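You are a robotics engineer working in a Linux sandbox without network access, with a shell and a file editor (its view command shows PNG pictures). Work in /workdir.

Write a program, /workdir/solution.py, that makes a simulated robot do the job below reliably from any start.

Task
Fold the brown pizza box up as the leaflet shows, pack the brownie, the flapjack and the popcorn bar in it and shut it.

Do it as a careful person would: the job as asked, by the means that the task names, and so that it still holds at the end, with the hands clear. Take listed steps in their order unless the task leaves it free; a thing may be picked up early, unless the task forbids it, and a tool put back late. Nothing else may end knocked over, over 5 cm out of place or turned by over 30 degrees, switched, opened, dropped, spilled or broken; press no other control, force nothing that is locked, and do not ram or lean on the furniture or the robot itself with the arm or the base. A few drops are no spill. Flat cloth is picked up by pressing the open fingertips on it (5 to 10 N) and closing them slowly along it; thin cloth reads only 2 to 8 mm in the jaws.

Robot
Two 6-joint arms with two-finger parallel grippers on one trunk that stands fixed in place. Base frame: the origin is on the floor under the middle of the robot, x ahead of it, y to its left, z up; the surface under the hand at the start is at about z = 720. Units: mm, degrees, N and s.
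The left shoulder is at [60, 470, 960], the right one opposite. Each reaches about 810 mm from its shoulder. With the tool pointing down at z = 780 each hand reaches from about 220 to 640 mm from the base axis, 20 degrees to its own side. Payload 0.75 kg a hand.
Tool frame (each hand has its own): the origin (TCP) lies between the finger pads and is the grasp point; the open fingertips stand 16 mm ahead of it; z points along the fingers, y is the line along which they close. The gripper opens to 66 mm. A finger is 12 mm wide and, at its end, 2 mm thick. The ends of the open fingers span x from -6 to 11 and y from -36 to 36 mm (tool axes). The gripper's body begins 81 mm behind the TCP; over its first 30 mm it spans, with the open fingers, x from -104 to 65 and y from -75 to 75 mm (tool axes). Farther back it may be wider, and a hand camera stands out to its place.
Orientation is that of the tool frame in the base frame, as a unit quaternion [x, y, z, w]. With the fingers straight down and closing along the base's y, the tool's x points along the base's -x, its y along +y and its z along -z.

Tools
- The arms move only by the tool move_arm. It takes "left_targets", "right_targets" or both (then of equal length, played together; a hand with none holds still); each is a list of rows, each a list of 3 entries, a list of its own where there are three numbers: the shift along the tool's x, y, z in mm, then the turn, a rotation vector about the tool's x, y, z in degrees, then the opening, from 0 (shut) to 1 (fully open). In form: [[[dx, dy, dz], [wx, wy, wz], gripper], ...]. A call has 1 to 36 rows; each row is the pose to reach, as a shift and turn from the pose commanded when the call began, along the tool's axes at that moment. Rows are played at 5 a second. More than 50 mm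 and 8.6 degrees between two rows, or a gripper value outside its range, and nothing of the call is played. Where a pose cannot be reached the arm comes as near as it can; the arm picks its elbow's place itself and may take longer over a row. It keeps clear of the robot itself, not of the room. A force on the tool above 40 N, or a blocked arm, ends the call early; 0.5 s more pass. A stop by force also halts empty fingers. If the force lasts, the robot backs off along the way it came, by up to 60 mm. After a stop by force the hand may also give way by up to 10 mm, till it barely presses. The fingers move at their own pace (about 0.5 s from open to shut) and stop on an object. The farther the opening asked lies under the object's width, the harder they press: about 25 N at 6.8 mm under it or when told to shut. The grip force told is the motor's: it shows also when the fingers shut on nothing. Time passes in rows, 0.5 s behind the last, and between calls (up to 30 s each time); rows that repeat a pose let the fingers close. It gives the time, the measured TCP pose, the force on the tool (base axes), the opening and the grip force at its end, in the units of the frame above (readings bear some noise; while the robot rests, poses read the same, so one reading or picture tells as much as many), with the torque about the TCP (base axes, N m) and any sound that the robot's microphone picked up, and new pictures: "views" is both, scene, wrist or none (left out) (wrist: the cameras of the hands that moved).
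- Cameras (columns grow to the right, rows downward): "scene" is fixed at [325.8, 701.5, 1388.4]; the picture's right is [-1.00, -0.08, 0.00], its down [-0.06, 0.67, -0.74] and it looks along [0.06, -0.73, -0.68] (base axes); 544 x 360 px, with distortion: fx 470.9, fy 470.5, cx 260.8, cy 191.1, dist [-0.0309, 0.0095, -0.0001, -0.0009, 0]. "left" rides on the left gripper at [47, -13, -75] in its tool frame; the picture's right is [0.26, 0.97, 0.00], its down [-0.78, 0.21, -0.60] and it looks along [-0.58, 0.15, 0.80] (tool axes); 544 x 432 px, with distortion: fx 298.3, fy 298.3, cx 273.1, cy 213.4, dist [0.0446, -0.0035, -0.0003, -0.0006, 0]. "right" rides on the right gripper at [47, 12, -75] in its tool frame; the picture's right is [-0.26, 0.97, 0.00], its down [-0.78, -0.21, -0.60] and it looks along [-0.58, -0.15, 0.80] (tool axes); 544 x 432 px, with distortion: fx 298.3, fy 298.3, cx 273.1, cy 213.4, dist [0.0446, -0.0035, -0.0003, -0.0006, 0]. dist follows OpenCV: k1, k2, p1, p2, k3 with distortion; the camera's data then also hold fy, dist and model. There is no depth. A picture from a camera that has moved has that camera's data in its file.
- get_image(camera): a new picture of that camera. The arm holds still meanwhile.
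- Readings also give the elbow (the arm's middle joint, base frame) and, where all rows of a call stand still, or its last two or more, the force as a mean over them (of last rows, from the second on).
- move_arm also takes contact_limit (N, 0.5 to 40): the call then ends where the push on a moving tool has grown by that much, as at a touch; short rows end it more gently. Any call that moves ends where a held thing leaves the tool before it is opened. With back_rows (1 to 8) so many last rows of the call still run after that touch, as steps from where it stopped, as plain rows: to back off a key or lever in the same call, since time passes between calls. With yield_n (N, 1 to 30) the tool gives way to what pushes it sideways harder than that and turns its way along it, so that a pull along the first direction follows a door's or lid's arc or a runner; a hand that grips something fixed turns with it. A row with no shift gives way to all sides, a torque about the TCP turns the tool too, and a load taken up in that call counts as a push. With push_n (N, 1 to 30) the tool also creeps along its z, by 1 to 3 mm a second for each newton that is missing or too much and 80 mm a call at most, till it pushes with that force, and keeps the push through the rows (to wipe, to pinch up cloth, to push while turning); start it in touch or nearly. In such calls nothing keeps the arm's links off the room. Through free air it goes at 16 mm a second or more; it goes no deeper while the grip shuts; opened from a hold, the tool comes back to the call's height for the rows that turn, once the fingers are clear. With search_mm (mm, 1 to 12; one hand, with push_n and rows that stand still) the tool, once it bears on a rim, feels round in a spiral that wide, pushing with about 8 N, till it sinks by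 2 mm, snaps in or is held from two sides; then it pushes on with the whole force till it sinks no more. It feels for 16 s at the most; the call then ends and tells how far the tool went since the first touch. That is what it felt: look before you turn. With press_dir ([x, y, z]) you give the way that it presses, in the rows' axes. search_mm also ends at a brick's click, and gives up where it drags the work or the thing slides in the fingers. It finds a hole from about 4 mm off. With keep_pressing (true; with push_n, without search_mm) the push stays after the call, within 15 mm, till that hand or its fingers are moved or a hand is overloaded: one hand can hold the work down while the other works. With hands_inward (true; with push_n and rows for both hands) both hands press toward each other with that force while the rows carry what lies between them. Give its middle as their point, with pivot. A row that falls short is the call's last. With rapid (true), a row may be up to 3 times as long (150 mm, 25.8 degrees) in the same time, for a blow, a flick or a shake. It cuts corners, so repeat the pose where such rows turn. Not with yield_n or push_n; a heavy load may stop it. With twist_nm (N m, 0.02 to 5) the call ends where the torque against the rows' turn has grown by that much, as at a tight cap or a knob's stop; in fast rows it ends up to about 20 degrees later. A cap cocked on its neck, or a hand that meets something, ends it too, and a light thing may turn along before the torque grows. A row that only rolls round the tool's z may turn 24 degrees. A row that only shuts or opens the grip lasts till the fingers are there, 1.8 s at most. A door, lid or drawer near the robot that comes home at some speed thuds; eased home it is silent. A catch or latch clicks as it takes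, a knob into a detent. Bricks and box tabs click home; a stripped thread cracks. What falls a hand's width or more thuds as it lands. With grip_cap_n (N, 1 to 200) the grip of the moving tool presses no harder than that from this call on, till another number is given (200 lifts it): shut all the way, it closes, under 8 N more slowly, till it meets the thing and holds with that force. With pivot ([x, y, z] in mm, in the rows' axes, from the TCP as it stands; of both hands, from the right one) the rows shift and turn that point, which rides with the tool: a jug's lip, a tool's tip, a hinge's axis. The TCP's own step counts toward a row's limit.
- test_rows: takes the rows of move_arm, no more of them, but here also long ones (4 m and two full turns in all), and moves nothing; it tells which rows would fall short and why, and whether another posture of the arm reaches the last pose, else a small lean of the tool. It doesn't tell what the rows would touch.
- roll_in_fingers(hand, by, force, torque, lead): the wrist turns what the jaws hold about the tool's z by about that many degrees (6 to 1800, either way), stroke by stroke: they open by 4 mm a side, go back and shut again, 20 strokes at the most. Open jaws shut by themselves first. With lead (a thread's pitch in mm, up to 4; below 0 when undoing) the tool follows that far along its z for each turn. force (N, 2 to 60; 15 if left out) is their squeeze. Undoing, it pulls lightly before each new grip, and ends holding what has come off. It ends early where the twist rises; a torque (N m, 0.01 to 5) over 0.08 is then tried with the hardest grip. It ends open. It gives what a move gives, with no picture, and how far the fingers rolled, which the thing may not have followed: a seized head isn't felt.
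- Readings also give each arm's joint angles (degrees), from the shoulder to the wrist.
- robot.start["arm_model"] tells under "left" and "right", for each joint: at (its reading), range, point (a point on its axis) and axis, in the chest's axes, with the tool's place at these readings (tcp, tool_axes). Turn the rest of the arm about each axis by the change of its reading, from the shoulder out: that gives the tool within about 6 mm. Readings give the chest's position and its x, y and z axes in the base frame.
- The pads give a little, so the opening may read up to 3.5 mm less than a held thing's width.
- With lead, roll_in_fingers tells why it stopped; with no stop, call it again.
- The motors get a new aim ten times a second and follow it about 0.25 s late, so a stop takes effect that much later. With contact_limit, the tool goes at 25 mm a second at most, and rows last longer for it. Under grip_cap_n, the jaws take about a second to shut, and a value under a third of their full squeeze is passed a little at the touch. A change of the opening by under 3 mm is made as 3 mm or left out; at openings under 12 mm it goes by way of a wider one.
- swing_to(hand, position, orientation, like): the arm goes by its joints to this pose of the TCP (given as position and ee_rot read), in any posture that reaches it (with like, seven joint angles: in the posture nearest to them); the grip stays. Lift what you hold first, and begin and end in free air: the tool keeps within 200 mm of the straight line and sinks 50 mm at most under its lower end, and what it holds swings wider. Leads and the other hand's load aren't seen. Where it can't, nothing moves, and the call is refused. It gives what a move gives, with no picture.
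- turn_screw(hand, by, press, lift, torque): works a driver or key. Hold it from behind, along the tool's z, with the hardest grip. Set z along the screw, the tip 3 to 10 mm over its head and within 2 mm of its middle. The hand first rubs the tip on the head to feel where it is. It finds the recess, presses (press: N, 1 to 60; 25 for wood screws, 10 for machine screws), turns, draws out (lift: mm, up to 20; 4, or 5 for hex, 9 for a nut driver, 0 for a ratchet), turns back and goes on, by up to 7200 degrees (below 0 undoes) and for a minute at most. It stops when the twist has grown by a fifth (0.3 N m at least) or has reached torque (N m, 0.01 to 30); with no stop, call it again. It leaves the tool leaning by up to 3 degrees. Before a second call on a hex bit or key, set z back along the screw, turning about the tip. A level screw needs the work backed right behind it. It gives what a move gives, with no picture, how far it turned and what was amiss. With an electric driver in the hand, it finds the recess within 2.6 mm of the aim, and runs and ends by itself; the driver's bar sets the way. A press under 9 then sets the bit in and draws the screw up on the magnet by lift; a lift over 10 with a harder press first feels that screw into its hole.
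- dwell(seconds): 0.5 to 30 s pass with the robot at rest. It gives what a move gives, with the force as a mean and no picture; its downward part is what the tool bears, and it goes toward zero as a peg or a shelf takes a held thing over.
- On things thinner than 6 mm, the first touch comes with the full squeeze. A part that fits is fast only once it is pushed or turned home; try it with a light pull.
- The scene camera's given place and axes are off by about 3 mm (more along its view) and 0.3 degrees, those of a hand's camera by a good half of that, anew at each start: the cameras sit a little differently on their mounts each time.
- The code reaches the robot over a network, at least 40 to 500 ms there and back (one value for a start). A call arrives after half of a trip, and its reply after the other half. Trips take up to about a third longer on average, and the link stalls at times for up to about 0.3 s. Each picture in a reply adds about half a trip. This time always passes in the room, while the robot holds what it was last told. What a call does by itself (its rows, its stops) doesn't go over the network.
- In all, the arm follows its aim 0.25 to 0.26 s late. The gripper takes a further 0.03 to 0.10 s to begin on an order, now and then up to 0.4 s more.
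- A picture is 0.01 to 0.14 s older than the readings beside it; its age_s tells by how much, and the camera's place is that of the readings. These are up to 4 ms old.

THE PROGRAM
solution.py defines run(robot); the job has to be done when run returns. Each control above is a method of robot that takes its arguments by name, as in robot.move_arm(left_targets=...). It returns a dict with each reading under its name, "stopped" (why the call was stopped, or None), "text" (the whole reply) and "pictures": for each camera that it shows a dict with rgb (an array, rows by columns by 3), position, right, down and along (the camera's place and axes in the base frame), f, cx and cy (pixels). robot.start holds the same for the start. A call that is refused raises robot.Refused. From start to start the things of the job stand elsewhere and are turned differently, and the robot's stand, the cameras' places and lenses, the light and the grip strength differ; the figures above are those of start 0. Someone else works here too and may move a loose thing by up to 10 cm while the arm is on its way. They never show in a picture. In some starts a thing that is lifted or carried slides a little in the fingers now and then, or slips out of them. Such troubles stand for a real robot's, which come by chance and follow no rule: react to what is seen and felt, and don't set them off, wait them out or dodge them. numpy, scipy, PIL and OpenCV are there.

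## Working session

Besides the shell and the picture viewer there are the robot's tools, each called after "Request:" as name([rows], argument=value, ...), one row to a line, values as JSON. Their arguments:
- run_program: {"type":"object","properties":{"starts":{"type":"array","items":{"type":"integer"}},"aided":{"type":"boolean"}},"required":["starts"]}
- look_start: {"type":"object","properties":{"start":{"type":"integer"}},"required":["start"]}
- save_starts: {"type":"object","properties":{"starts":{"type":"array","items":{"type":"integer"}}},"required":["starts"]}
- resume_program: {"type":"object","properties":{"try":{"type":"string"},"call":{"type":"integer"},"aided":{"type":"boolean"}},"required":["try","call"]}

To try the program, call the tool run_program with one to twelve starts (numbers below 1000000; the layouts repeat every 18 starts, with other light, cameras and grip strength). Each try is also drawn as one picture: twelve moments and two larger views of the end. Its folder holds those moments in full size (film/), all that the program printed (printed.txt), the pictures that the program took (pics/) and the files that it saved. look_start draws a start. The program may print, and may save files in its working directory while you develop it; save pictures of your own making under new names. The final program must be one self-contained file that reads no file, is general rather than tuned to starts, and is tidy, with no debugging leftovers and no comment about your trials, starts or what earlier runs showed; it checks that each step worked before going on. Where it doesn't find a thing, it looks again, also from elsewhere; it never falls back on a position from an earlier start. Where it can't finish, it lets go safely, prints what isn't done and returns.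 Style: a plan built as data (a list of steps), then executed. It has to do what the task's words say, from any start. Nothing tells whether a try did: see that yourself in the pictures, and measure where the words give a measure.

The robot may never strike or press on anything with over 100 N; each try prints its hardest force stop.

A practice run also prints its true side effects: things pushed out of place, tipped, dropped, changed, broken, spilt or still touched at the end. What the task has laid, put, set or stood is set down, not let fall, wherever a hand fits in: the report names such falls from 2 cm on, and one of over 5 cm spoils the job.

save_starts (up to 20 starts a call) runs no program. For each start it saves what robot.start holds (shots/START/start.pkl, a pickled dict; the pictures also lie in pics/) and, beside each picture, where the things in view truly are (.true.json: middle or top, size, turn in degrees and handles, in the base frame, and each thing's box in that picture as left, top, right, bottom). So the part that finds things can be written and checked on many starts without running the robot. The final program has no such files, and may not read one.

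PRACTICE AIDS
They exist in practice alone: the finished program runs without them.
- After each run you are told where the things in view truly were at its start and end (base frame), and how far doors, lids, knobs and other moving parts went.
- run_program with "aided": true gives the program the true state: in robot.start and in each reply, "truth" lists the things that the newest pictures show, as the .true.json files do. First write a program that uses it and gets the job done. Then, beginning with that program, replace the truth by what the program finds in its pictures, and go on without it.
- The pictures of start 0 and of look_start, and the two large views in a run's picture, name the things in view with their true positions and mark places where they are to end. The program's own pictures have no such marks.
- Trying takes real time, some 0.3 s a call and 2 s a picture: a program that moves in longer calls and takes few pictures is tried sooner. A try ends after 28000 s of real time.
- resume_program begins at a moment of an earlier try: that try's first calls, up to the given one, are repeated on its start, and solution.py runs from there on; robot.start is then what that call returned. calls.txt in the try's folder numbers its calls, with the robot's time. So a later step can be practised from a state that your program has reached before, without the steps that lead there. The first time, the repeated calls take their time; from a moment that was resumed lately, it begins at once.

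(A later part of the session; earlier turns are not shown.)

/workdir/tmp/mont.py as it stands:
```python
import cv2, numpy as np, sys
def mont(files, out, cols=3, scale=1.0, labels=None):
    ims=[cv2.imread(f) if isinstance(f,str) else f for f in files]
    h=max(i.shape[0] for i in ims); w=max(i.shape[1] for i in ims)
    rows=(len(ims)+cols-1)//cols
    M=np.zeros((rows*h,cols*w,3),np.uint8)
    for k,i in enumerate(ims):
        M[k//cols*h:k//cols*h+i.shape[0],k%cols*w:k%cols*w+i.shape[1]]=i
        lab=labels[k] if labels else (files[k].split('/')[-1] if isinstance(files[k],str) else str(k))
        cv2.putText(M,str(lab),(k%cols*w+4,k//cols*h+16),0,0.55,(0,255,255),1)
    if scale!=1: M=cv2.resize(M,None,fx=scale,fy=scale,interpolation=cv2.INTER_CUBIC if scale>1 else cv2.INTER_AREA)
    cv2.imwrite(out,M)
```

View /workdir/tmp/a.png

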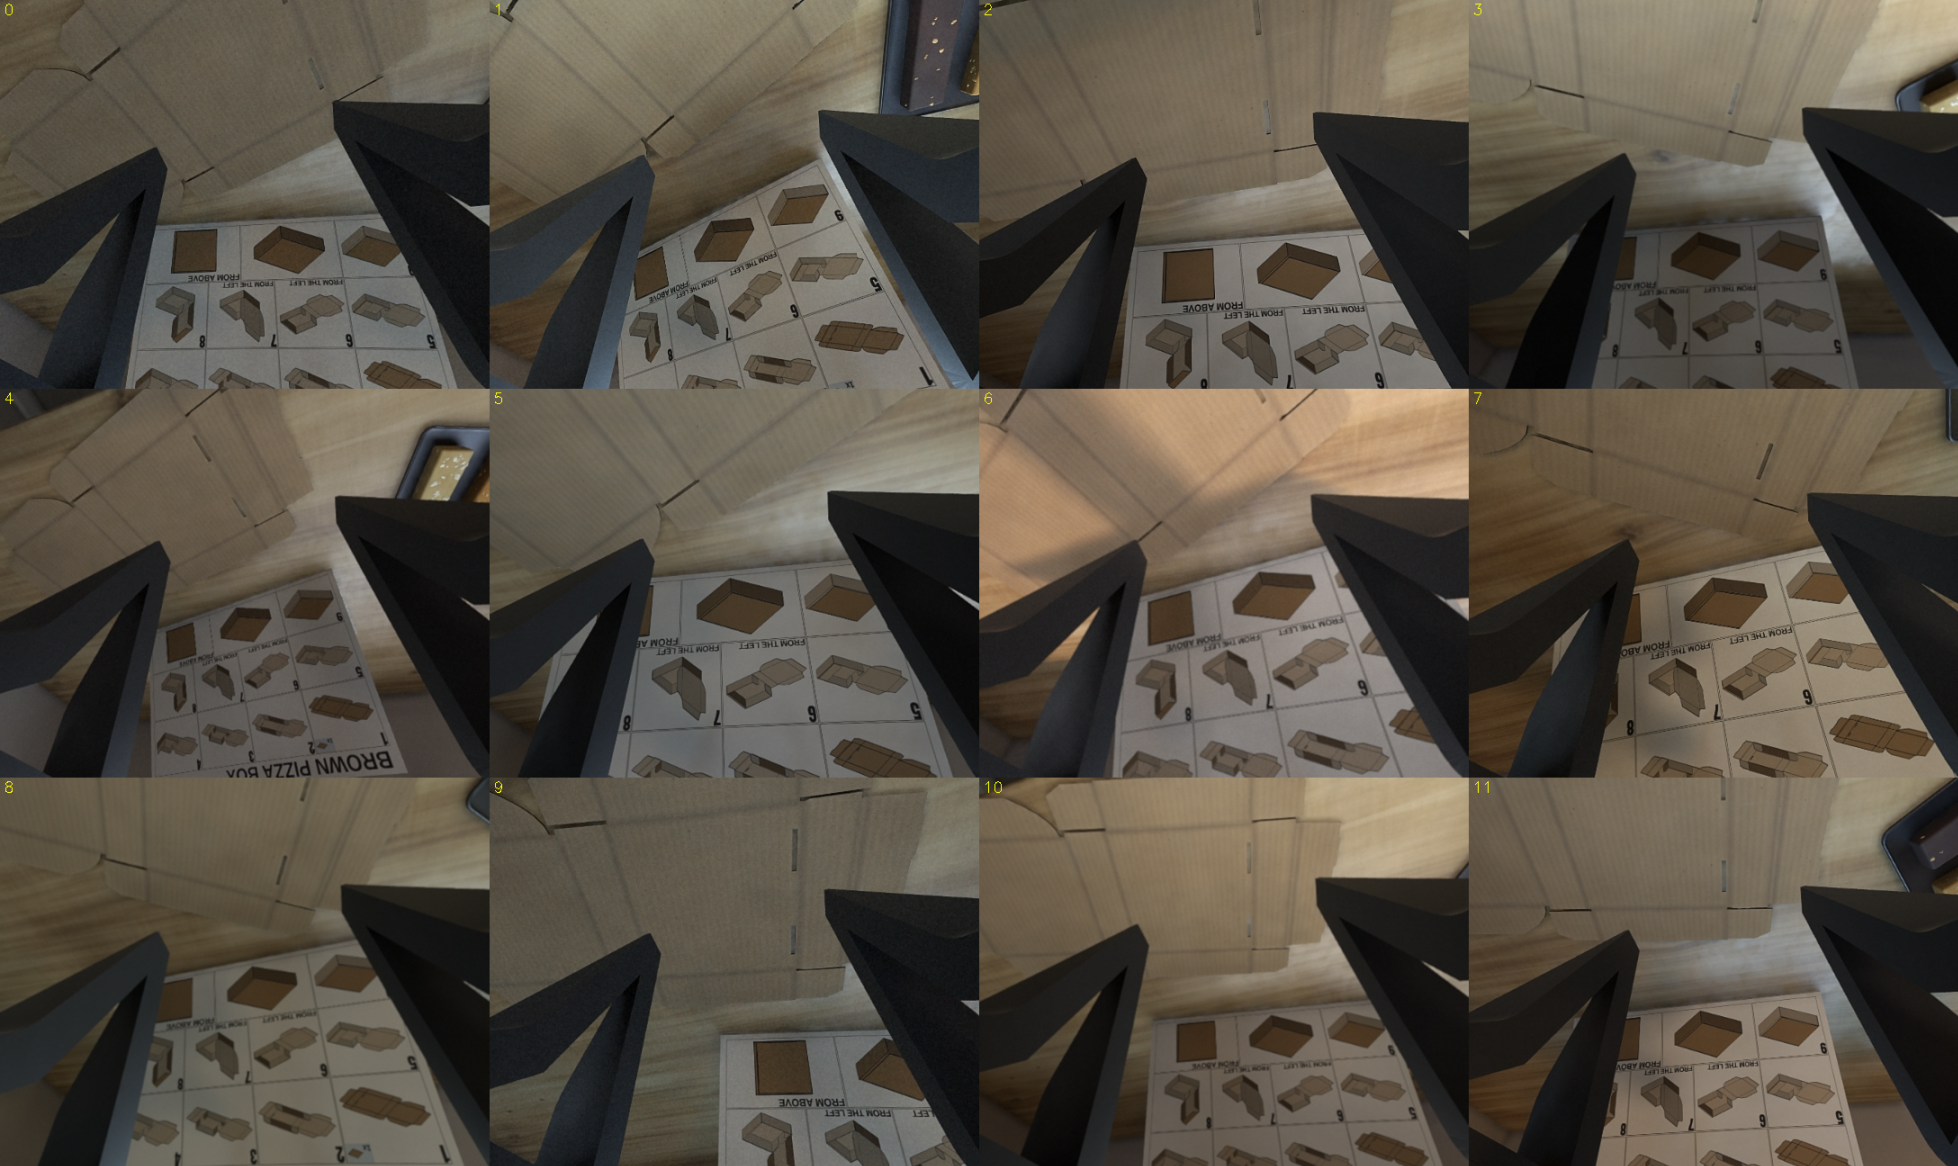

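```bash
cd /workdir && mkdir -p dev && cat > dev/lib0.py <<'E'
import numpy as np, cv2, pickle, json
from scipy.spatial.transform import Rotation as Rot
np.set_printoptions(precision=1, suppress=True, linewidth=200)
def V(*a): return np.array(a, float)
def unit(v): v=np.asarray(v,float); return v/np.linalg.norm(v)
def frame(z, y):
    z=unit(z); y=np.asarray(y,float); y=unit(y-z*(y@z)); return np.column_stack([np.cross(y,z),y,z])
class Bot:
    def __init__(s, robot):
        s.r=robot; s.last=robot.start
        s.cmd={h:[s.pos(h),s.rot(h),1.0] for h in('left','right')}
        s.log=[]
    def pos(s,h): return V(*s.last[h+'_position'])
    def rot(s,h): return Rot.from_quat(s.last[h+'_ee_rot']).as_matrix()
    def go(s, step=40, turn=8, hold=0, **kw):
        goals={h:kw.pop(h) for h in('left','right') if h in kw}
        n=1
        for h,g in goals.items():
            c=s.cmd[h]; g=goals[h]=[c[i] if g[i] is None else g[i] for i in range(3)]
            n=max(n,int(np.ceil(np.linalg.norm(g[0]-c[0])/step)),int(np.ceil(np.degrees(Rot.from_matrix(c[1].T@g[1]).magnitude())/turn)))
        for h,g in goals.items():
            c=s.cmd[h]; d=c[1].T@(g[0]-c[0]); w=Rot.from_matrix(c[1].T@g[1]).as_rotvec(degrees=True)
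            kw[h+'_targets']=[[(d*min(1,k/n)).tolist(),(w*min(1,k/n)).tolist(),float(g[2])] for k in range(1,n+1+hold)]
            s.cmd[h]=g
        s.last=s.r.move_arm(**kw); return s.last
E
cat > dev/e1.py <<'E'
def run(robot):
    b=Bot(robot)
    print([a for a in dir(robot) if not a.startswith('_')])
    print(robot.start.get('truth'))
    pic=robot.start['pictures']['right']
    Rt=b.rot('right'); Rc=Rt.T@np.column_stack([pic['right'],pic['down'],pic['along']]); pc=Rt.T@(pic['position']-b.pos('right'))
    print(Rc,pc)
    def campose(p,along,right):
        a=unit(along); r=unit(right-a*(a@right)); C=np.column_stack([r,np.cross(a,r),a]); R=Rot.from_matrix(C@Rc.T).as_matrix(); return [p-R@pc,R,1.0]
    r=b.go(right=campose(V(370,-230,1080),V(0,0,-1),V(0,1,0)),views='both',hold=2); print(r['text']); print(r.keys()); print(r['truth'])
    r=b.go(right=campose(V(370,-70,950),V(0,0,-1),V(0,1,0)),views='wrist',hold=2); print(r['text'], b.cmd['right'][0])
    r=b.go(right=campose(V(450,-340,950),V(0,0,-1),V(0,1,0)),views='wrist',hold=2); print(r['text'], b.cmd['right'][0]); print(r['truth'])
    r=b.go(right=campose(V(430,-140,1050),V(1,0,-.6),V(0,1,0)),views='wrist',hold=2); print(r['text'], b.cmd['right'][0]); print(r['truth'])
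    for z in (1000,930):
      for y in (20,-80,-180,-260):
        r=b.go(right=campose(V(530-(1000-z)*.5,y,z+30),V(1,0,-.4),V(0,1,0)),views='wrist',hold=2); print(r['stopped'],b.pos('right'), b.cmd['right'][0])
E
cat dev/lib0.py dev/e1.py > solution.py
```

```text
(no output)
```

Request:
run_program(starts=[0], aided=true)

```text
start 0: the program ran to its end; ended at 24 s after 12 calls; force stops 0; side effects: none; picture: runs/002_start0/film.png
truly, at the start (base frame, mm): brown pizza box middle [369.0, -119.0, 721.0], turned -165.0 degrees; brownie middle [451.0, 268.0, 736.0], turned -119.0 degrees; brown pizza box inside top [370.0, -121.0, 723.0], turned -165.0 degrees; flapjack middle [511.0, 232.0, 736.0], turned -123.0 degrees; popcorn bar middle [571.0, 196.0, 736.0], turned -120.0 degrees; brown pizza box front wall middle [339.0, -7.0, 721.0], turned to -0.0 degrees (shut 90.0, open 0.0); brown pizza box wall top middle [331.0, 20.0, 721.0], turned to -0.0 degrees (shut 90.0, open 0.0); brown pizza box right side middle [262.0, -149.0, 721.0], turned to 0.0 degrees (shut 90.0, open 0.0); brown pizza box right front ear middle [231.0, -35.0, 721.0], turned to -0.0 degrees (shut 90.0, open 0.0); brown pizza box inner wall middle [324.0, 46.0, 721.0], turned to 0.0 degrees (shut 90.0, open 0.0); brown pizza box left side middle [477.0, -90.0, 721.0], turned to 0.0 degrees (shut 90.0, open 0.0); brown pizza box left front ear middle [445.0, 23.0, 721.0], turned to -0.0 degrees (shut 90.0, open 0.0); brown pizza box back wall middle [400.0, -231.0, 721.0], turned to -0.0 degrees (shut 90.0, open 0.0); brown pizza box right back ear middle [293.0, -260.0, 721.0], turned to 0.0 degrees (shut 90.0, open 0.0); brown pizza box left back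 ear middle [507.0, -202.0, 721.0], turned to 0.0 degrees (shut 90.0, open 0.0); small baking tray middle [511.0, 232.0, 723.0], turned -121.0 degrees
truly, at the end (base frame, mm): brown pizza box middle [369.0, -119.0, 721.0], turned -165.0 degrees; brownie middle [451.0, 268.0, 736.0], turned -119.0 degrees; brown pizza box inside top [370.0, -121.0, 723.0], turned -165.0 degrees; flapjack middle [511.0, 232.0, 736.0], turned -123.0 degrees; popcorn bar middle [571.0, 196.0, 736.0], turned -120.0 degrees; brown pizza box left lid wing middle [528.0, -315.0, 721.0], turned to 0.0 degrees (shut 90.0, open 0.0); brown pizza box lid middle [429.0, -338.0, 721.0], turned to 0.0 degrees (shut 90.0, open 0.0); brown pizza box lid flap middle [457.0, -441.0, 721.0], turned to 0.0 degrees (shut 90.0, open 0.0); brown pizza box left back ear middle [507.0, -202.0, 721.0], turned to 0.0 degrees (shut 90.0, open 0.0); brown pizza box back wall middle [400.0, -231.0, 721.0], turned to -0.0 degrees (shut 90.0, open 0.0); brown pizza box right lid wing middle [333.0, -368.0, 721.0], turned to 0.0 degrees (shut 90.0, open 0.0); leaflet middle [692.0, -143.0, 853.0], turned -100.0 degrees; brown pizza box right back ear middle [293.0, -260.0, 721.0], turned to 0.0 degrees (shut 90.0, open 0.0); brown pizza box left side middle [477.0, -90.0, 721.0], turned to 0.0 degrees (shut 90.0, open 0.0); small baking tray middle [511.0, 232.0, 723.0], turned -121.0 degrees; brown pizza box inner wall middle [324.0, 46.0, 721.0], turned to 0.0 degrees (shut 90.0, open 0.0)
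truly, parts that move: brown pizza box front wall turns from 90 (shut) to 0 (open) degrees: -0 at the start, -0 to -0 on the way, -0 at the end; brown pizza box wall top turns from 90 (shut) to 0 (open) degrees: -0 at the start, -0 to -0 on the way, -0 at the end; brown pizza box right side turns from 90 (shut) to 0 (open) degrees: 0 at the start, 0 to 0 on the way, 0 at the end; brown pizza box right front ear turns from 90 (shut) to 0 (open) degrees: -0 at the start, -0 to -0 on the way, -0 at the end; brown pizza box inner wall turns from 90 (shut) to 0 (open) degrees: 0 at the start, 0 to 0 on the way, 0 at the end; brown pizza box left side turns from 90 (shut) to 0 (open) degrees: 0 at the start, 0 to 0 on the way, 0 at the end; brown pizza box left front ear turns from 90 (shut) to 0 (open) degrees: -0 at the start, -0 to -0 on the way, -0 at the end; brown pizza box back wall turns from 90 (shut) to 0 (open) degrees: -0 at the start, -0 to -0 on the way, -0 at the end
3.0, 853.0], 'size': [420.0, 193.0, 265.0], 'yaw': -100.0, 'tilt': 0, 'foot_top_z': [720.0, 985.0]}, {'name': 'brown pizza box left back ear', 'centre': [507.0, -202.0, 721.0], 'handles': [[503.0, -224.0, 721.0]], 'moves': 'turns', 'axis': [-0.96, -0.26, 0.0], 'pivot': [500.0, -175.0, 721.0], 'now': 0.0, 'shut_open': [90.0, 0.0]}, {'name': 'brown pizza box left side', 'centre': [477.0, -90.0, 721.0], 'moves': 'turns', 'axis': [0.26, -0.96, 0.0], 'pivot': [453.0, -96.0, 721.0], 'now': 0.0, 'shut_open': [90.0, 0.0]}, {'name': 'brown pizza box back wall', 'centre': [400.0, -231.0, 721.0], 'moves': 'turns', 'axis': [-0.96, -0.26, 0.0], 'pivot': [393.0, -208.0, 721.0], 'now': -0.0, 'shut_open': [90.0, 0.0]}, {'name': 'brown pizza box left lid wing', 'centre': [528.0, -315.0, 721.0], 'handles': [[544.0,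 -322.0, 721.0]], 'moves': 'turns', 'axis': [0.26, -0.96, 0.0], 'pivot': [508.0, -317.0, 721.0], 'now': 0.0, 'shut_open': [90.0, 0.0]}, {'name': 'brown pizza box left front ear', 'centre': [445.0, 23.0, 721.0], 'handles': [[430.0, 43.0, 721.0]], 'moves': 'turns', 'axis': [0.96, 0.26, 0.0], 'pivot': [454.0, -5.0, 721.0], 'now': -0.0, 'shut_open': [90.0, 0.0]}, {'name': 'brown pizza box lid', 'centre': [429.0, -338.0, 721.0], 'moves': 'turns', 'axis': [-0.96, -0.26, 0.0], 'pivot': [406.0, -255.0, 721.0], 'now': 0.0, 'shut_open': [90.0, 0.0]}, {'name': 'brown pizza box front wall', 'centre': [339.0, -7.0, 721.0], 'moves': 'turns', 'axis': [0.96, 0.26, 0.0], 'pivot': [345.0, -31.0, 721.0], 'now': -0.0, 'shut_open': [90.0, 0.0]}, {'name': 'small baking tray', 'centre': [511.0, 232.0, 723.0], 'size': [160.0, 220.0, 7.0], 'yaw': -121.0, 'tilt': 0, 'foot_top_z': [720.0, 727.0]}, {'name': 'brown pizza box wall top', 'centre': [331.0, 20.0, 721.0], 'moves': 'turns', 'axis': [0.96, 0.26, 0.0], 'pivot': [332.0, 16.0, 721.0], 'now': -0.0, 'shut_open': [90.0, 0.0]}, {'name': 'brown pizza box right back ear', 'centre': [293.0, -260.0, 721.0], 'handles': [[302.0, -279.0, 721.0]], 'moves': 'turns', 'axis': [-0.96, -0.26, 0.0], 'pivot': [285.0, -234.0, 721.0], 'now': 0.0, 'shut_open': [90.0, 0.0]}]
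None [549.9 -71.8 995.8] [610.8  19.2 990.5]
None [ 548.6 -170.9  985. ] [610.8 -80.8 990.5]
None [ 549.9 -269.2  983.5] [ 610.8 -180.8  990.5]
None [ 549.8 -351.5  982.8] [ 610.8 -260.8  990.5]
None [508.2 -71.  929.2] [575.8  19.2 920.5]
None [ 509.  -169.2  919.2] [575.8 -80.8 920.5]
None [ 506.9 -268.6  919.5] [ 575.8 -180.8  920.5]
None [ 507.9 -348.8  918.8] [ 575.8 -260.8  920.5]
```

```bash
cd /workdir; ls runs runs/002_start0 runs/002_start0/pics runs/002_start0/film; cut -c1-400 runs/002_start0/printed.txt; cut -c1-300 runs/002_start0/calls.txt
```

```text
runs:
002_start0

runs/002_start0:
calls.txt
film
film.png
pics
printed.txt
solution.py

runs/002_start0/film:
00_0s.png
01_0s.png
02_2s.png
03_2s.png
04_7s.png
05_7s.png
06_13s.png
07_13s.png
08_19s.png
09_19s.png
10_24s.png
11_24s.png

runs/002_start0/pics:
000_left.json
000_left.png
000_right.json
000_right.png
000_scene.json
000_scene.png
001_right.json
001_right.png
001_scene.json
001_scene.png
002_right.json
002_right.png
003_right.json
003_right.png
005_right.json
005_right.png
006_right.json
006_right.png
007_right.json
007_right.png
009_right.json
009_right.png
010_right.json
010_right.png
011_right.json
011_right.png
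013_right.json
013_right.png
014_right.json
014_right.png
015_right.json
015_right.png
['Refused', 'start']
[{'name': 'brown pizza box', 'centre': [369.0, -119.0, 721.0], 'size': [173.0, 183.0, 3.0], 'yaw': -165.0, 'tilt': 0, 'foot_top_z': [720.0, 723.0]}, {'name': 'brownie', 'centre': [451.0, 268.0, 736.0], 'size': [118.0, 38.0, 24.0], 'yaw': -119.0, 'tilt': 0, 'foot_top_z': [724.0, 748.0]}, {'name': 'brown pizza box inside', 'top': [370.0, -121.0, 723.0], 'size': [146.0, 146.0], 'yaw': -165.0}, {'name
[[-0.3 -0.8 -0.6]
 [ 1.  -0.2 -0.2]
 [-0.  -0.6  0.8]] [ 46.3  13.  -76. ]
time: 2.0
left_position: [365.6, 203.6, 1045.5]
left_ee_rot: [0.002, 1.0, 0.006, -0.008]
left_wrist_force: [0.5, -0.4, -0.5]
left_mean force: [0.32, 0.18, 0.66]
left_torque: [0.01, 0.08, 0.0]
left_grip_width: 66.0
left_gripper_force: 0.0
left_joint angles: [41.0, 9.7, 0.0, 80.5, 0.1, 91.0, 40.8]
left_elbow: [142.0, 398.0, 1246.2]
right_position: [361.9, -230.8, 991.6]
right_ee_rot: [-0.123, 0.942, 0.045, -0.309]
right_wrist_force: [-8.3, -4.0, -0.6]
right_mean force: [-6.74, -3.61, -0.91]
right_torque: [-0.08, -0.14, -0.12]
right_grip_width: 66.0
right_gripper_force: 0.1
right_joint angles: [29.5, 26.4, 0.0, 73.1, 18.8, 111.8, 16.6]
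right_elbow: [223.1, -378.0, 1201.9]
right joints allow a turn about the tool's z of: [150.0, -190.0]
chest position: [0.1, 0.0, 959.9]
chest axes: [[1.0, 0.0, 0.0], [0.0, 1.0, 0.0], [0.0, 0.0, 1.0]]
dict_keys(['stopped', 'text', 'time', 'left_position', 'left_ee_rot', 'left_wrist_force', 'left_mean force', 'left_torque', 'left_grip_width', 'left_gripper_force', 'left_joint angles', 'left_elbow', 'right_position', 'right_ee_rot', 'right_wrist_force', 'right_mean force', 'right_torque', 'right_grip_width', 'right_gripper_force', 'right_joint angles', 'right_elbow', "right joints allow a turn ab
[{'name': 'brown pizza box', 'centre': [369.0, -119.0, 721.0], 'size': [173.0, 183.0, 3.0], 'yaw': -165.0, 'tilt': 0, 'foot_top_z': [720.0, 723.0]}, {'name': 'brownie', 'centre': [451.0, 268.0, 736.0], 'size': [118.0, 38.0, 24.0], 'yaw': -119.0, 'tilt': 0, 'foot_top_z': [724.0, 748.0]}, {'name': 'brown pizza box inside', 'top': [370.0, -121.0, 723.0], 'size': [146.0, 146.0], 'yaw': -165.0}, {'name
time: 4.4
left_position: [365.6, 203.5, 1045.5]
left_ee_rot: [0.002, 1.0, 0.006, -0.008]
left_wrist_force: [0.2, 0.5, -0.6]
left_mean force: [0.18, 0.07, 0.24]
left_torque: [0.07, 0.06, -0.04]
left_grip_width: 66.0
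left_gripper_force: 0.0
left_joint angles: [41.0, 9.7, 0.0, 80.5, 0.1, 91.0, 40.8]
left_elbow: [142.0, 398.0, 1246.2]
right_position: [364.9, -69.9, 861.9]
right_ee_rot: [-0.126, 0.942, 0.043, -0.309]
right_wrist_force: [-13.6, -13.5, 1.2]
right_mean force: [-11.48, -11.48, 0.09]
right_torque: [0.09, -0.13, 0.03]
right_grip_width: 66.0
right_gripper_force: 0.0
right_joint angles: [43.3, 57.8, 0.0, 41.2, 25.5, 107.3, 30.0]
right_elbow: [268.0, -274.2, 1069.9]
right joints allow a turn about the tool's z of: [140.0, -200.0]
chest position: [0.1, 0.0, 959.9]
chest axes: [[1.0, 0.0, 0.0], [0.0, 1.0, 0.0], [0.0, 0.0, 1.0]] [363.3 -70.8 860.3]
time: 7.1
left_position: [365.7, 203.5, 1045.5]
left_ee_rot: [0.002, 1.0, 0.006, -0.008]
left_wrist_force: [0.0, 0.1, -0.2]
left_mean force: [-0.09, 0.15, 0.51]
left_torque: [0.05, 0.07, 0.0]
left_grip_width: 66.0
left_gripper_force: 0.0
left_joint angles: [41.0, 9.7, 0.0, 80.5, 0.1, 91.0, 40.8]
left_elbow: [142.0, 398.0, 1246.2]
right_position: [445.1, -337.7, 853.1]
right_ee_rot: [-0.122, 0.94, 0.049, -0.315]
right_wrist_force: [9.9, 2.4, -3.3]
right_mean force: [10.21, 2.71, -3.33]
right_torque: [0.02, -0.12, -0.1]
right_grip_width: 66.0
right_gripper_force: 0.1
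right_joint angles: [14.3, 43.4, 0.0, 71.2, 9.6, 101.4, -1.7]
right_elbow: [302.1, -408.0, 1137.2]
right joints allow a turn about the tool's z of: [170.0, -170.0]
chest position: [0.1, 0.0, 959.9]
chest axes: [[1.0, 0.0, 0.0], [0.0, 1.0, 0.0], [0.0, 0.0, 1.0]] [ 443.3 -340.8  860.3]
[{'name': 'brown pizza box', 'centre': [369.0, -119.0, 721.0], 'size': [173.0, 183.0, 3.0], 'yaw': -165.0, 'tilt': 0, 'foot_top_z': [720.0, 723.0]}, {'name': 'brownie', 'centre': [451.0, 268.0, 736.0], 'size': [118.0, 38.0, 24.0], 'yaw': -119.0, 'tilt': 0, 'foot_top_z': [724.0, 748.0]}, {'name': 'brown pizza box inside', 'top': [370.0, -121.0, 723.0], 'size': [146.0, 146.0], 'yaw': -165.0}, {'name
time: 9.8
left_position: [365.7, 203.5, 1045.5]
left_ee_rot: [0.002, 1.0, 0.005, -0.008]
left_wrist_force: [0.7, -0.6, 0.1]
left_mean force: [0.35, -0.36, 0.44]
left_torque: [0.02, 0.03, -0.01]
left_grip_width: 66.0
left_gripper_force: 0.1
left_joint angles: [41.0, 9.7, 0.0, 80.5, 0.1, 91.0, 40.8]
left_elbow: [142.0, 398.0, 1246.2]
right_position: [501.2, -142.4, 990.6]
right_ee_rot: [-0.13, 0.974, -0.027, 0.182]
right_wrist_force: [-4.5, -4.2, -3.5]
right_mean force: [-2.76, -2.55, -3.23]
right_torque: [-0.03, 0.1, 0.04]
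right_grip_width: 66.0
right_gripper_force: 0.0
right_joint angles: [41.6, 28.4, 0.0, 65.1, -14.9, 71.2, 29.3]
right_elbow: [205.9, -339.8, 1195.9]
right joints allow a turn about the tool's z of: [140.0, -200.0]
chest position: [0.1, 0.0, 959.9]
chest axes: [[1.0, 0.0, 0.0], [0.0, 1.0, 0.0], [0.0, 0.0, 1.0]] [ 503.5 -140.8  998.1]
[{'name': 'brown pizza box', 'centre': [369.0, -119.0, 721.0], 'size': [173.0, 183.0, 3.0], 'yaw': -165.0, 'tilt': 0, 'foot_top_z': [720.0, 723.0]}, {'name': 'brownie', 'centre': [451.0, 268.0, 736.0], 'size': [118.0, 38.0, 24.0], 'yaw': -119.0, 'tilt': 0, 'foot_top_z': [724.0, 748.0]}, {'name': 'brown pizza box inside', 'top': [370.0, -121.0, 723.0], 'size': [146.0, 146.0], 'yaw': -165.0}, {'name
None [549.9 -71.8 995.8] [610.8  19.2 990.5]
None [ 548.6 -170.9  985. ] [610.8 -80.8 990.5]
None [ 549.9 -269.2  983.5] [ 610.8 -180.8  990.5]
None [ 549.8 -351.5  982.8] [ 610.8 -260.8  990.5]
None [508.2 -71.  929.2] [575.8  19.2 920.5]
None [ 509.  -169.2  919.2] [575.8 -80.8 920.5]
None [ 506.9 -268.6  919.5] [ 575.8 -180.8  920.5]
None [ 507.9 -348.8  918.8] [ 575.8 -260.8  920.5]
1 2.0 s move_arm
2 4.4 s move_arm
3 7.1 s move_arm
4 9.8 s move_arm
5 11.4 s move_arm
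6 13.2 s move_arm
7 15.0 s move_arm
8 16.5 s move_arm
9 19.2 s move_arm
10 20.9 s move_arm
11 22.6 s move_arm
12 24.1 s move_arm
```

View /workdir/runs/002_start0/film.png

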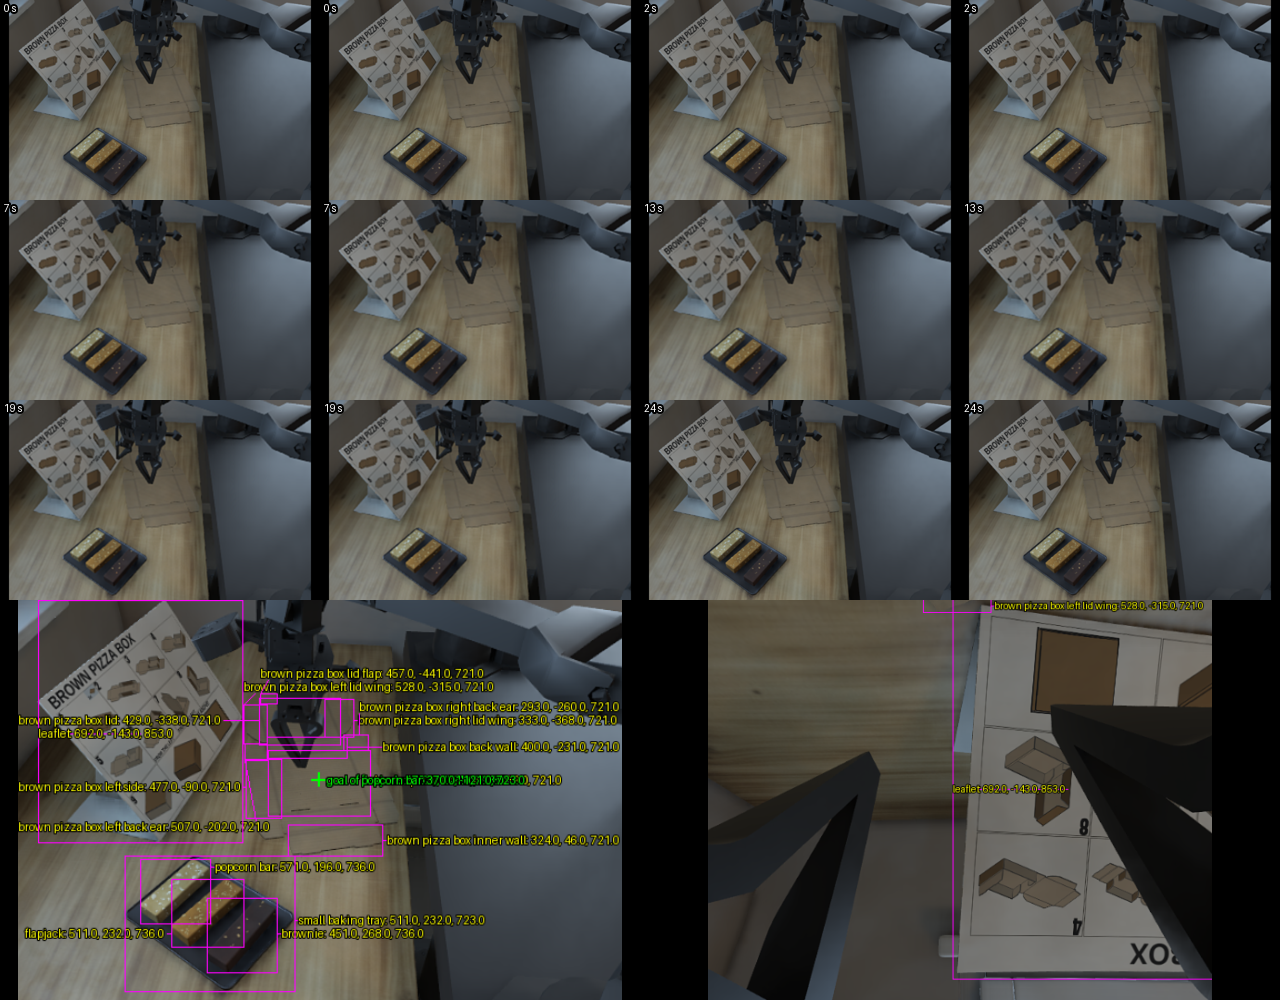

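```bash
cd /workdir && python3 -c "
import sys; sys.path.insert(0,'tmp')
from mont import *
d='runs/002_start0/pics/'
mont([cv2.imread(d+f'{i:03d}_right.png')[::-1,::-1] for i in (5,6,7,9,11,13)],'tmp/a.png',cols=3,scale=1.2)
mont([cv2.convertScaleAbs(cv2.imread(d+f'{i:03d}_right.png'),alpha=1.6) for i in (1,2,3)],'tmp/b.png',cols=3,scale=1.2)
"
```

```text
(no output)
```

View /workdir/tmp/a.png

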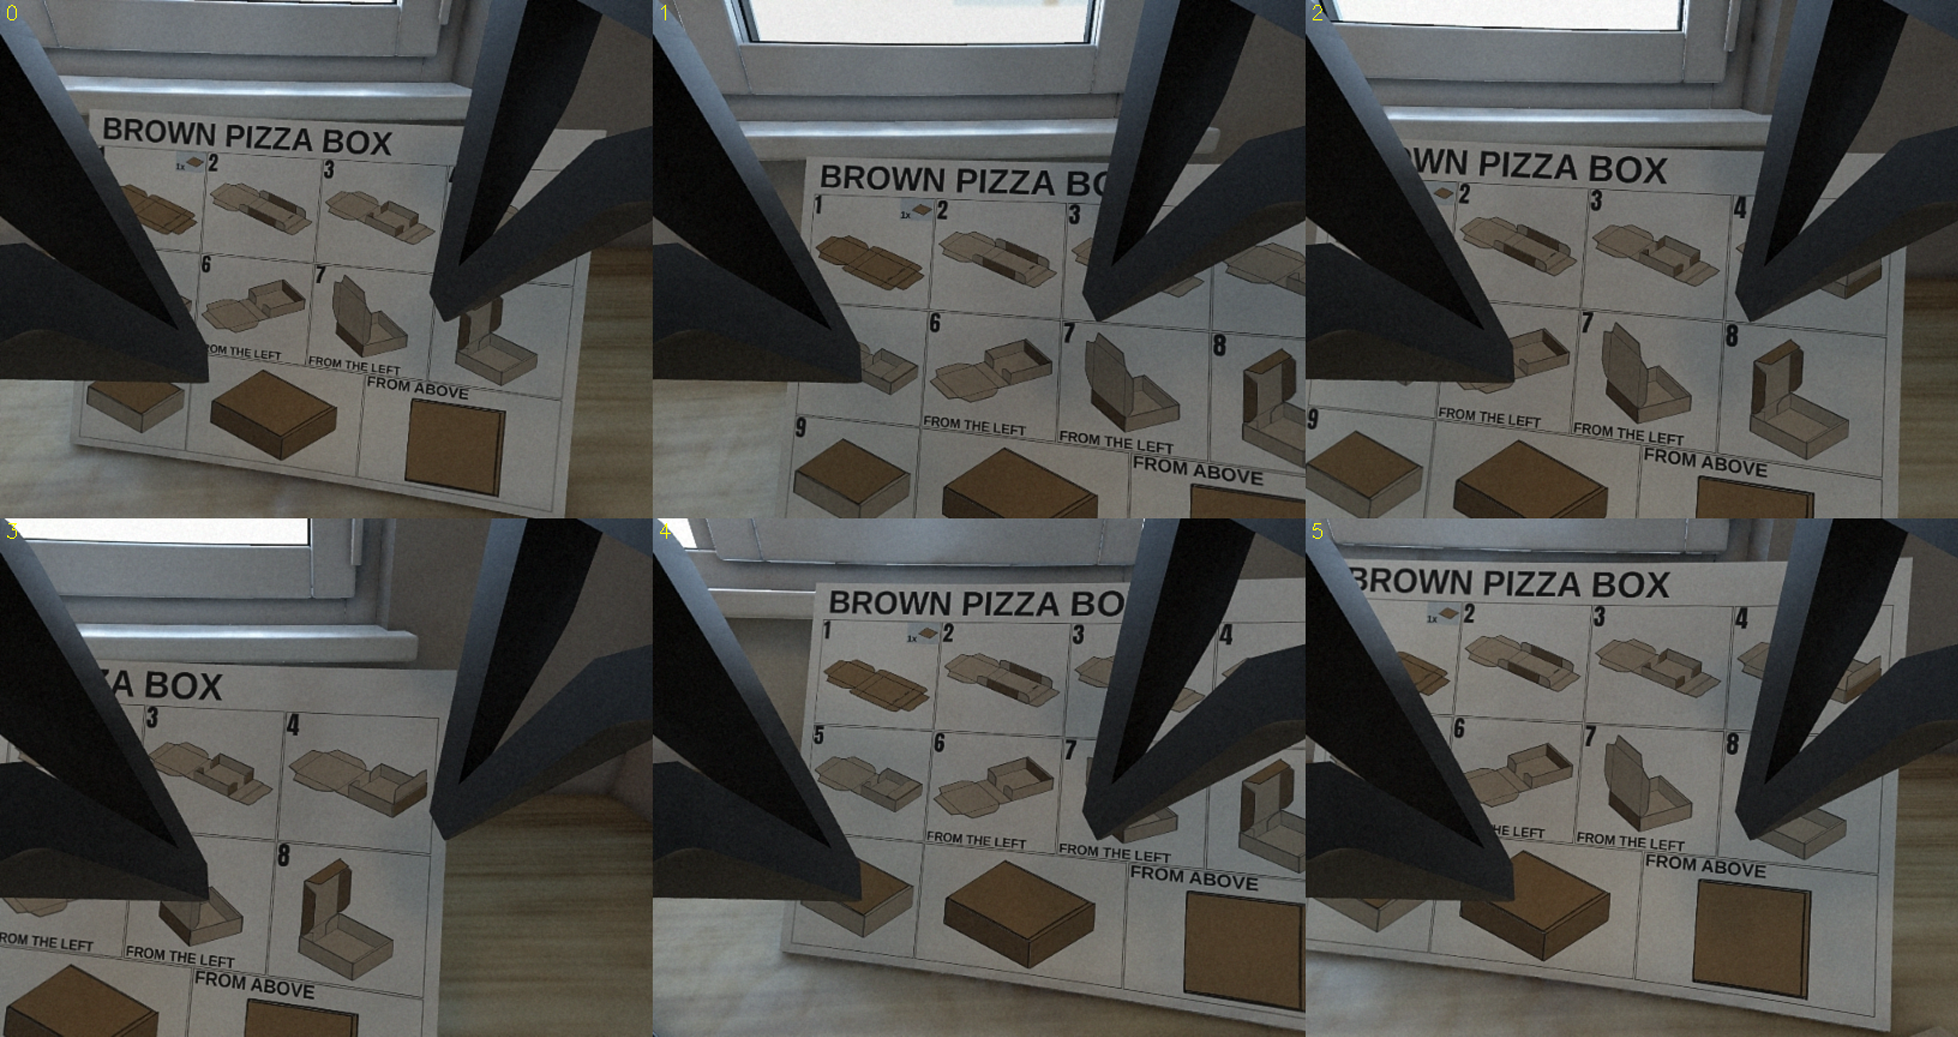

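View /workdir/tmp/b.png

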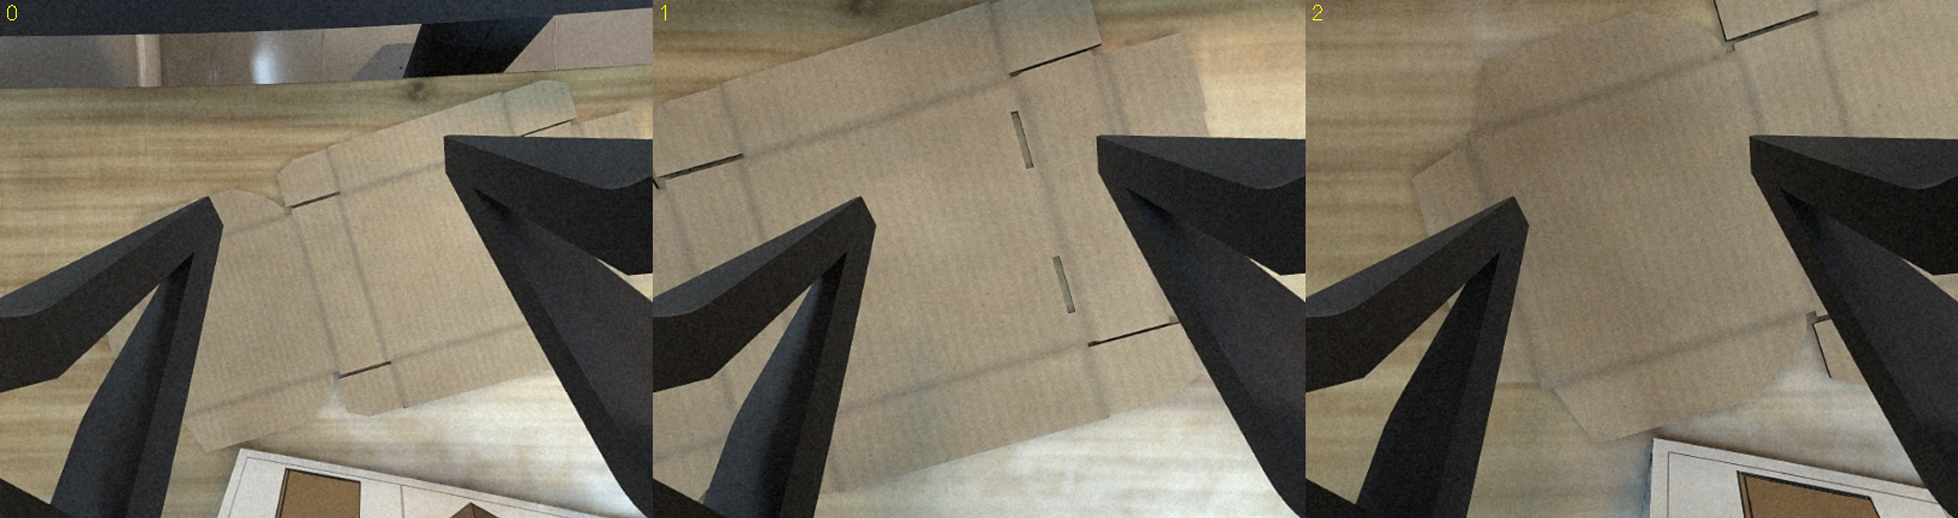

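```bash
cd /workdir && grep -o "{'name': 'brown pizza box lid flap[^}]*}" runs/002_start0/printed.txt | head -1; grep -o "{'name': 'brown pizza box right lid wing[^}]*}" runs/002_start0/printed.txt | head -1; cat > tmp/rect.py <<'E'
import cv2, json, numpy as np
def load(p):
    c=json.load(open(p+'.json')); c['rgb']=cv2.imread(p+'.png')[...,::-1].copy()
    for k in('position','right','down','along','dist'): c[k]=np.array(c[k],float)
    return c
def proj(c,P):
    d=P-c['position']; z=d@c['along']; x=d@c['right']/z; y=d@c['down']/z
    k1,k2,p1,p2,k3=c['dist']; r=x*x+y*y; g=1+k1*r+k2*r*r
    return np.stack([c['f']*(x*g+2*p1*x*y+p2*(r+2*x*x))+c['cx'],c['fy']*(y*g+p1*(r+2*y*y)+2*p2*x*y)+c['cy']],-1)
def rect(c,ctr,yaw,u=(-170,170),v=(-230,390),s=2.5,z=723):
    a=np.radians(yaw); ex=np.array([np.cos(a),np.sin(a),0]); ey=np.array([-np.sin(a),np.cos(a),0])
    vv,uu=np.meshgrid(np.arange(v[0],v[1],1/s),np.arange(u[0],u[1],1/s))
    P=np.array([ctr[0],ctr[1],z])+uu[...,None]*ex+vv[...,None]*ey
    m=proj(c,P).astype(np.float32)
    return cv2.remap(c['rgb'][...,::-1].copy(),m[...,0],m[...,1],cv2.INTER_CUBIC)
E
python3 -c "
import sys; sys.path.insert(0,'tmp')
from mont import *; from rect import *
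d='runs/002_start0/pics/'
a=cv2.imread(d+'007_right.png')[::-1,::-1]; a=cv2.convertScaleAbs(cv2.resize(a[150:432,100:500],None,fx=3,fy=3,interpolation=cv2.INTER_CUBIC),alpha=1.8)
b=cv2.imread(d+'013_right.png')[::-1,::-1]; b=cv2.convertScaleAbs(cv2.resize(b[270:410,100:500],None,fx=3,fy=3,interpolation=cv2.INTER_CUBIC),alpha=1.8)
cv2.imwrite('tmp/a.png',np.vstack([a,b]))
ims=[]
for i in (2,3):
    r=rect(load(d+f'{i:03d}_right'),(369.3,-119.2),-164.8,s=2.5); r=cv2.convertScaleAbs(r,alpha=3,beta=-130); ims.append(r)
cv2.imwrite('tmp/b.png',np.vstack(ims))
"
```

```text
{'name': 'brown pizza box lid flap', 'centre': [457.0, -441.0, 721.0], 'handles': [[461.0, -454.0, 721.0]], 'moves': 'turns', 'axis': [-0.96, -0.26, 0.0], 'pivot': [452.0, -422.0, 721.0], 'now': 0.0, 'shut_open': [90.0, 0.0]}
{'name': 'brown pizza box right lid wing', 'centre': [333.0, -368.0, 721.0], 'handles': [[322.0, -383.0, 721.0]], 'moves': 'turns', 'axis': [-0.26, 0.96, 0.0], 'pivot': [350.0, -360.0, 721.0], 'now': 0.0, 'shut_open': [90.0, 0.0]}
```

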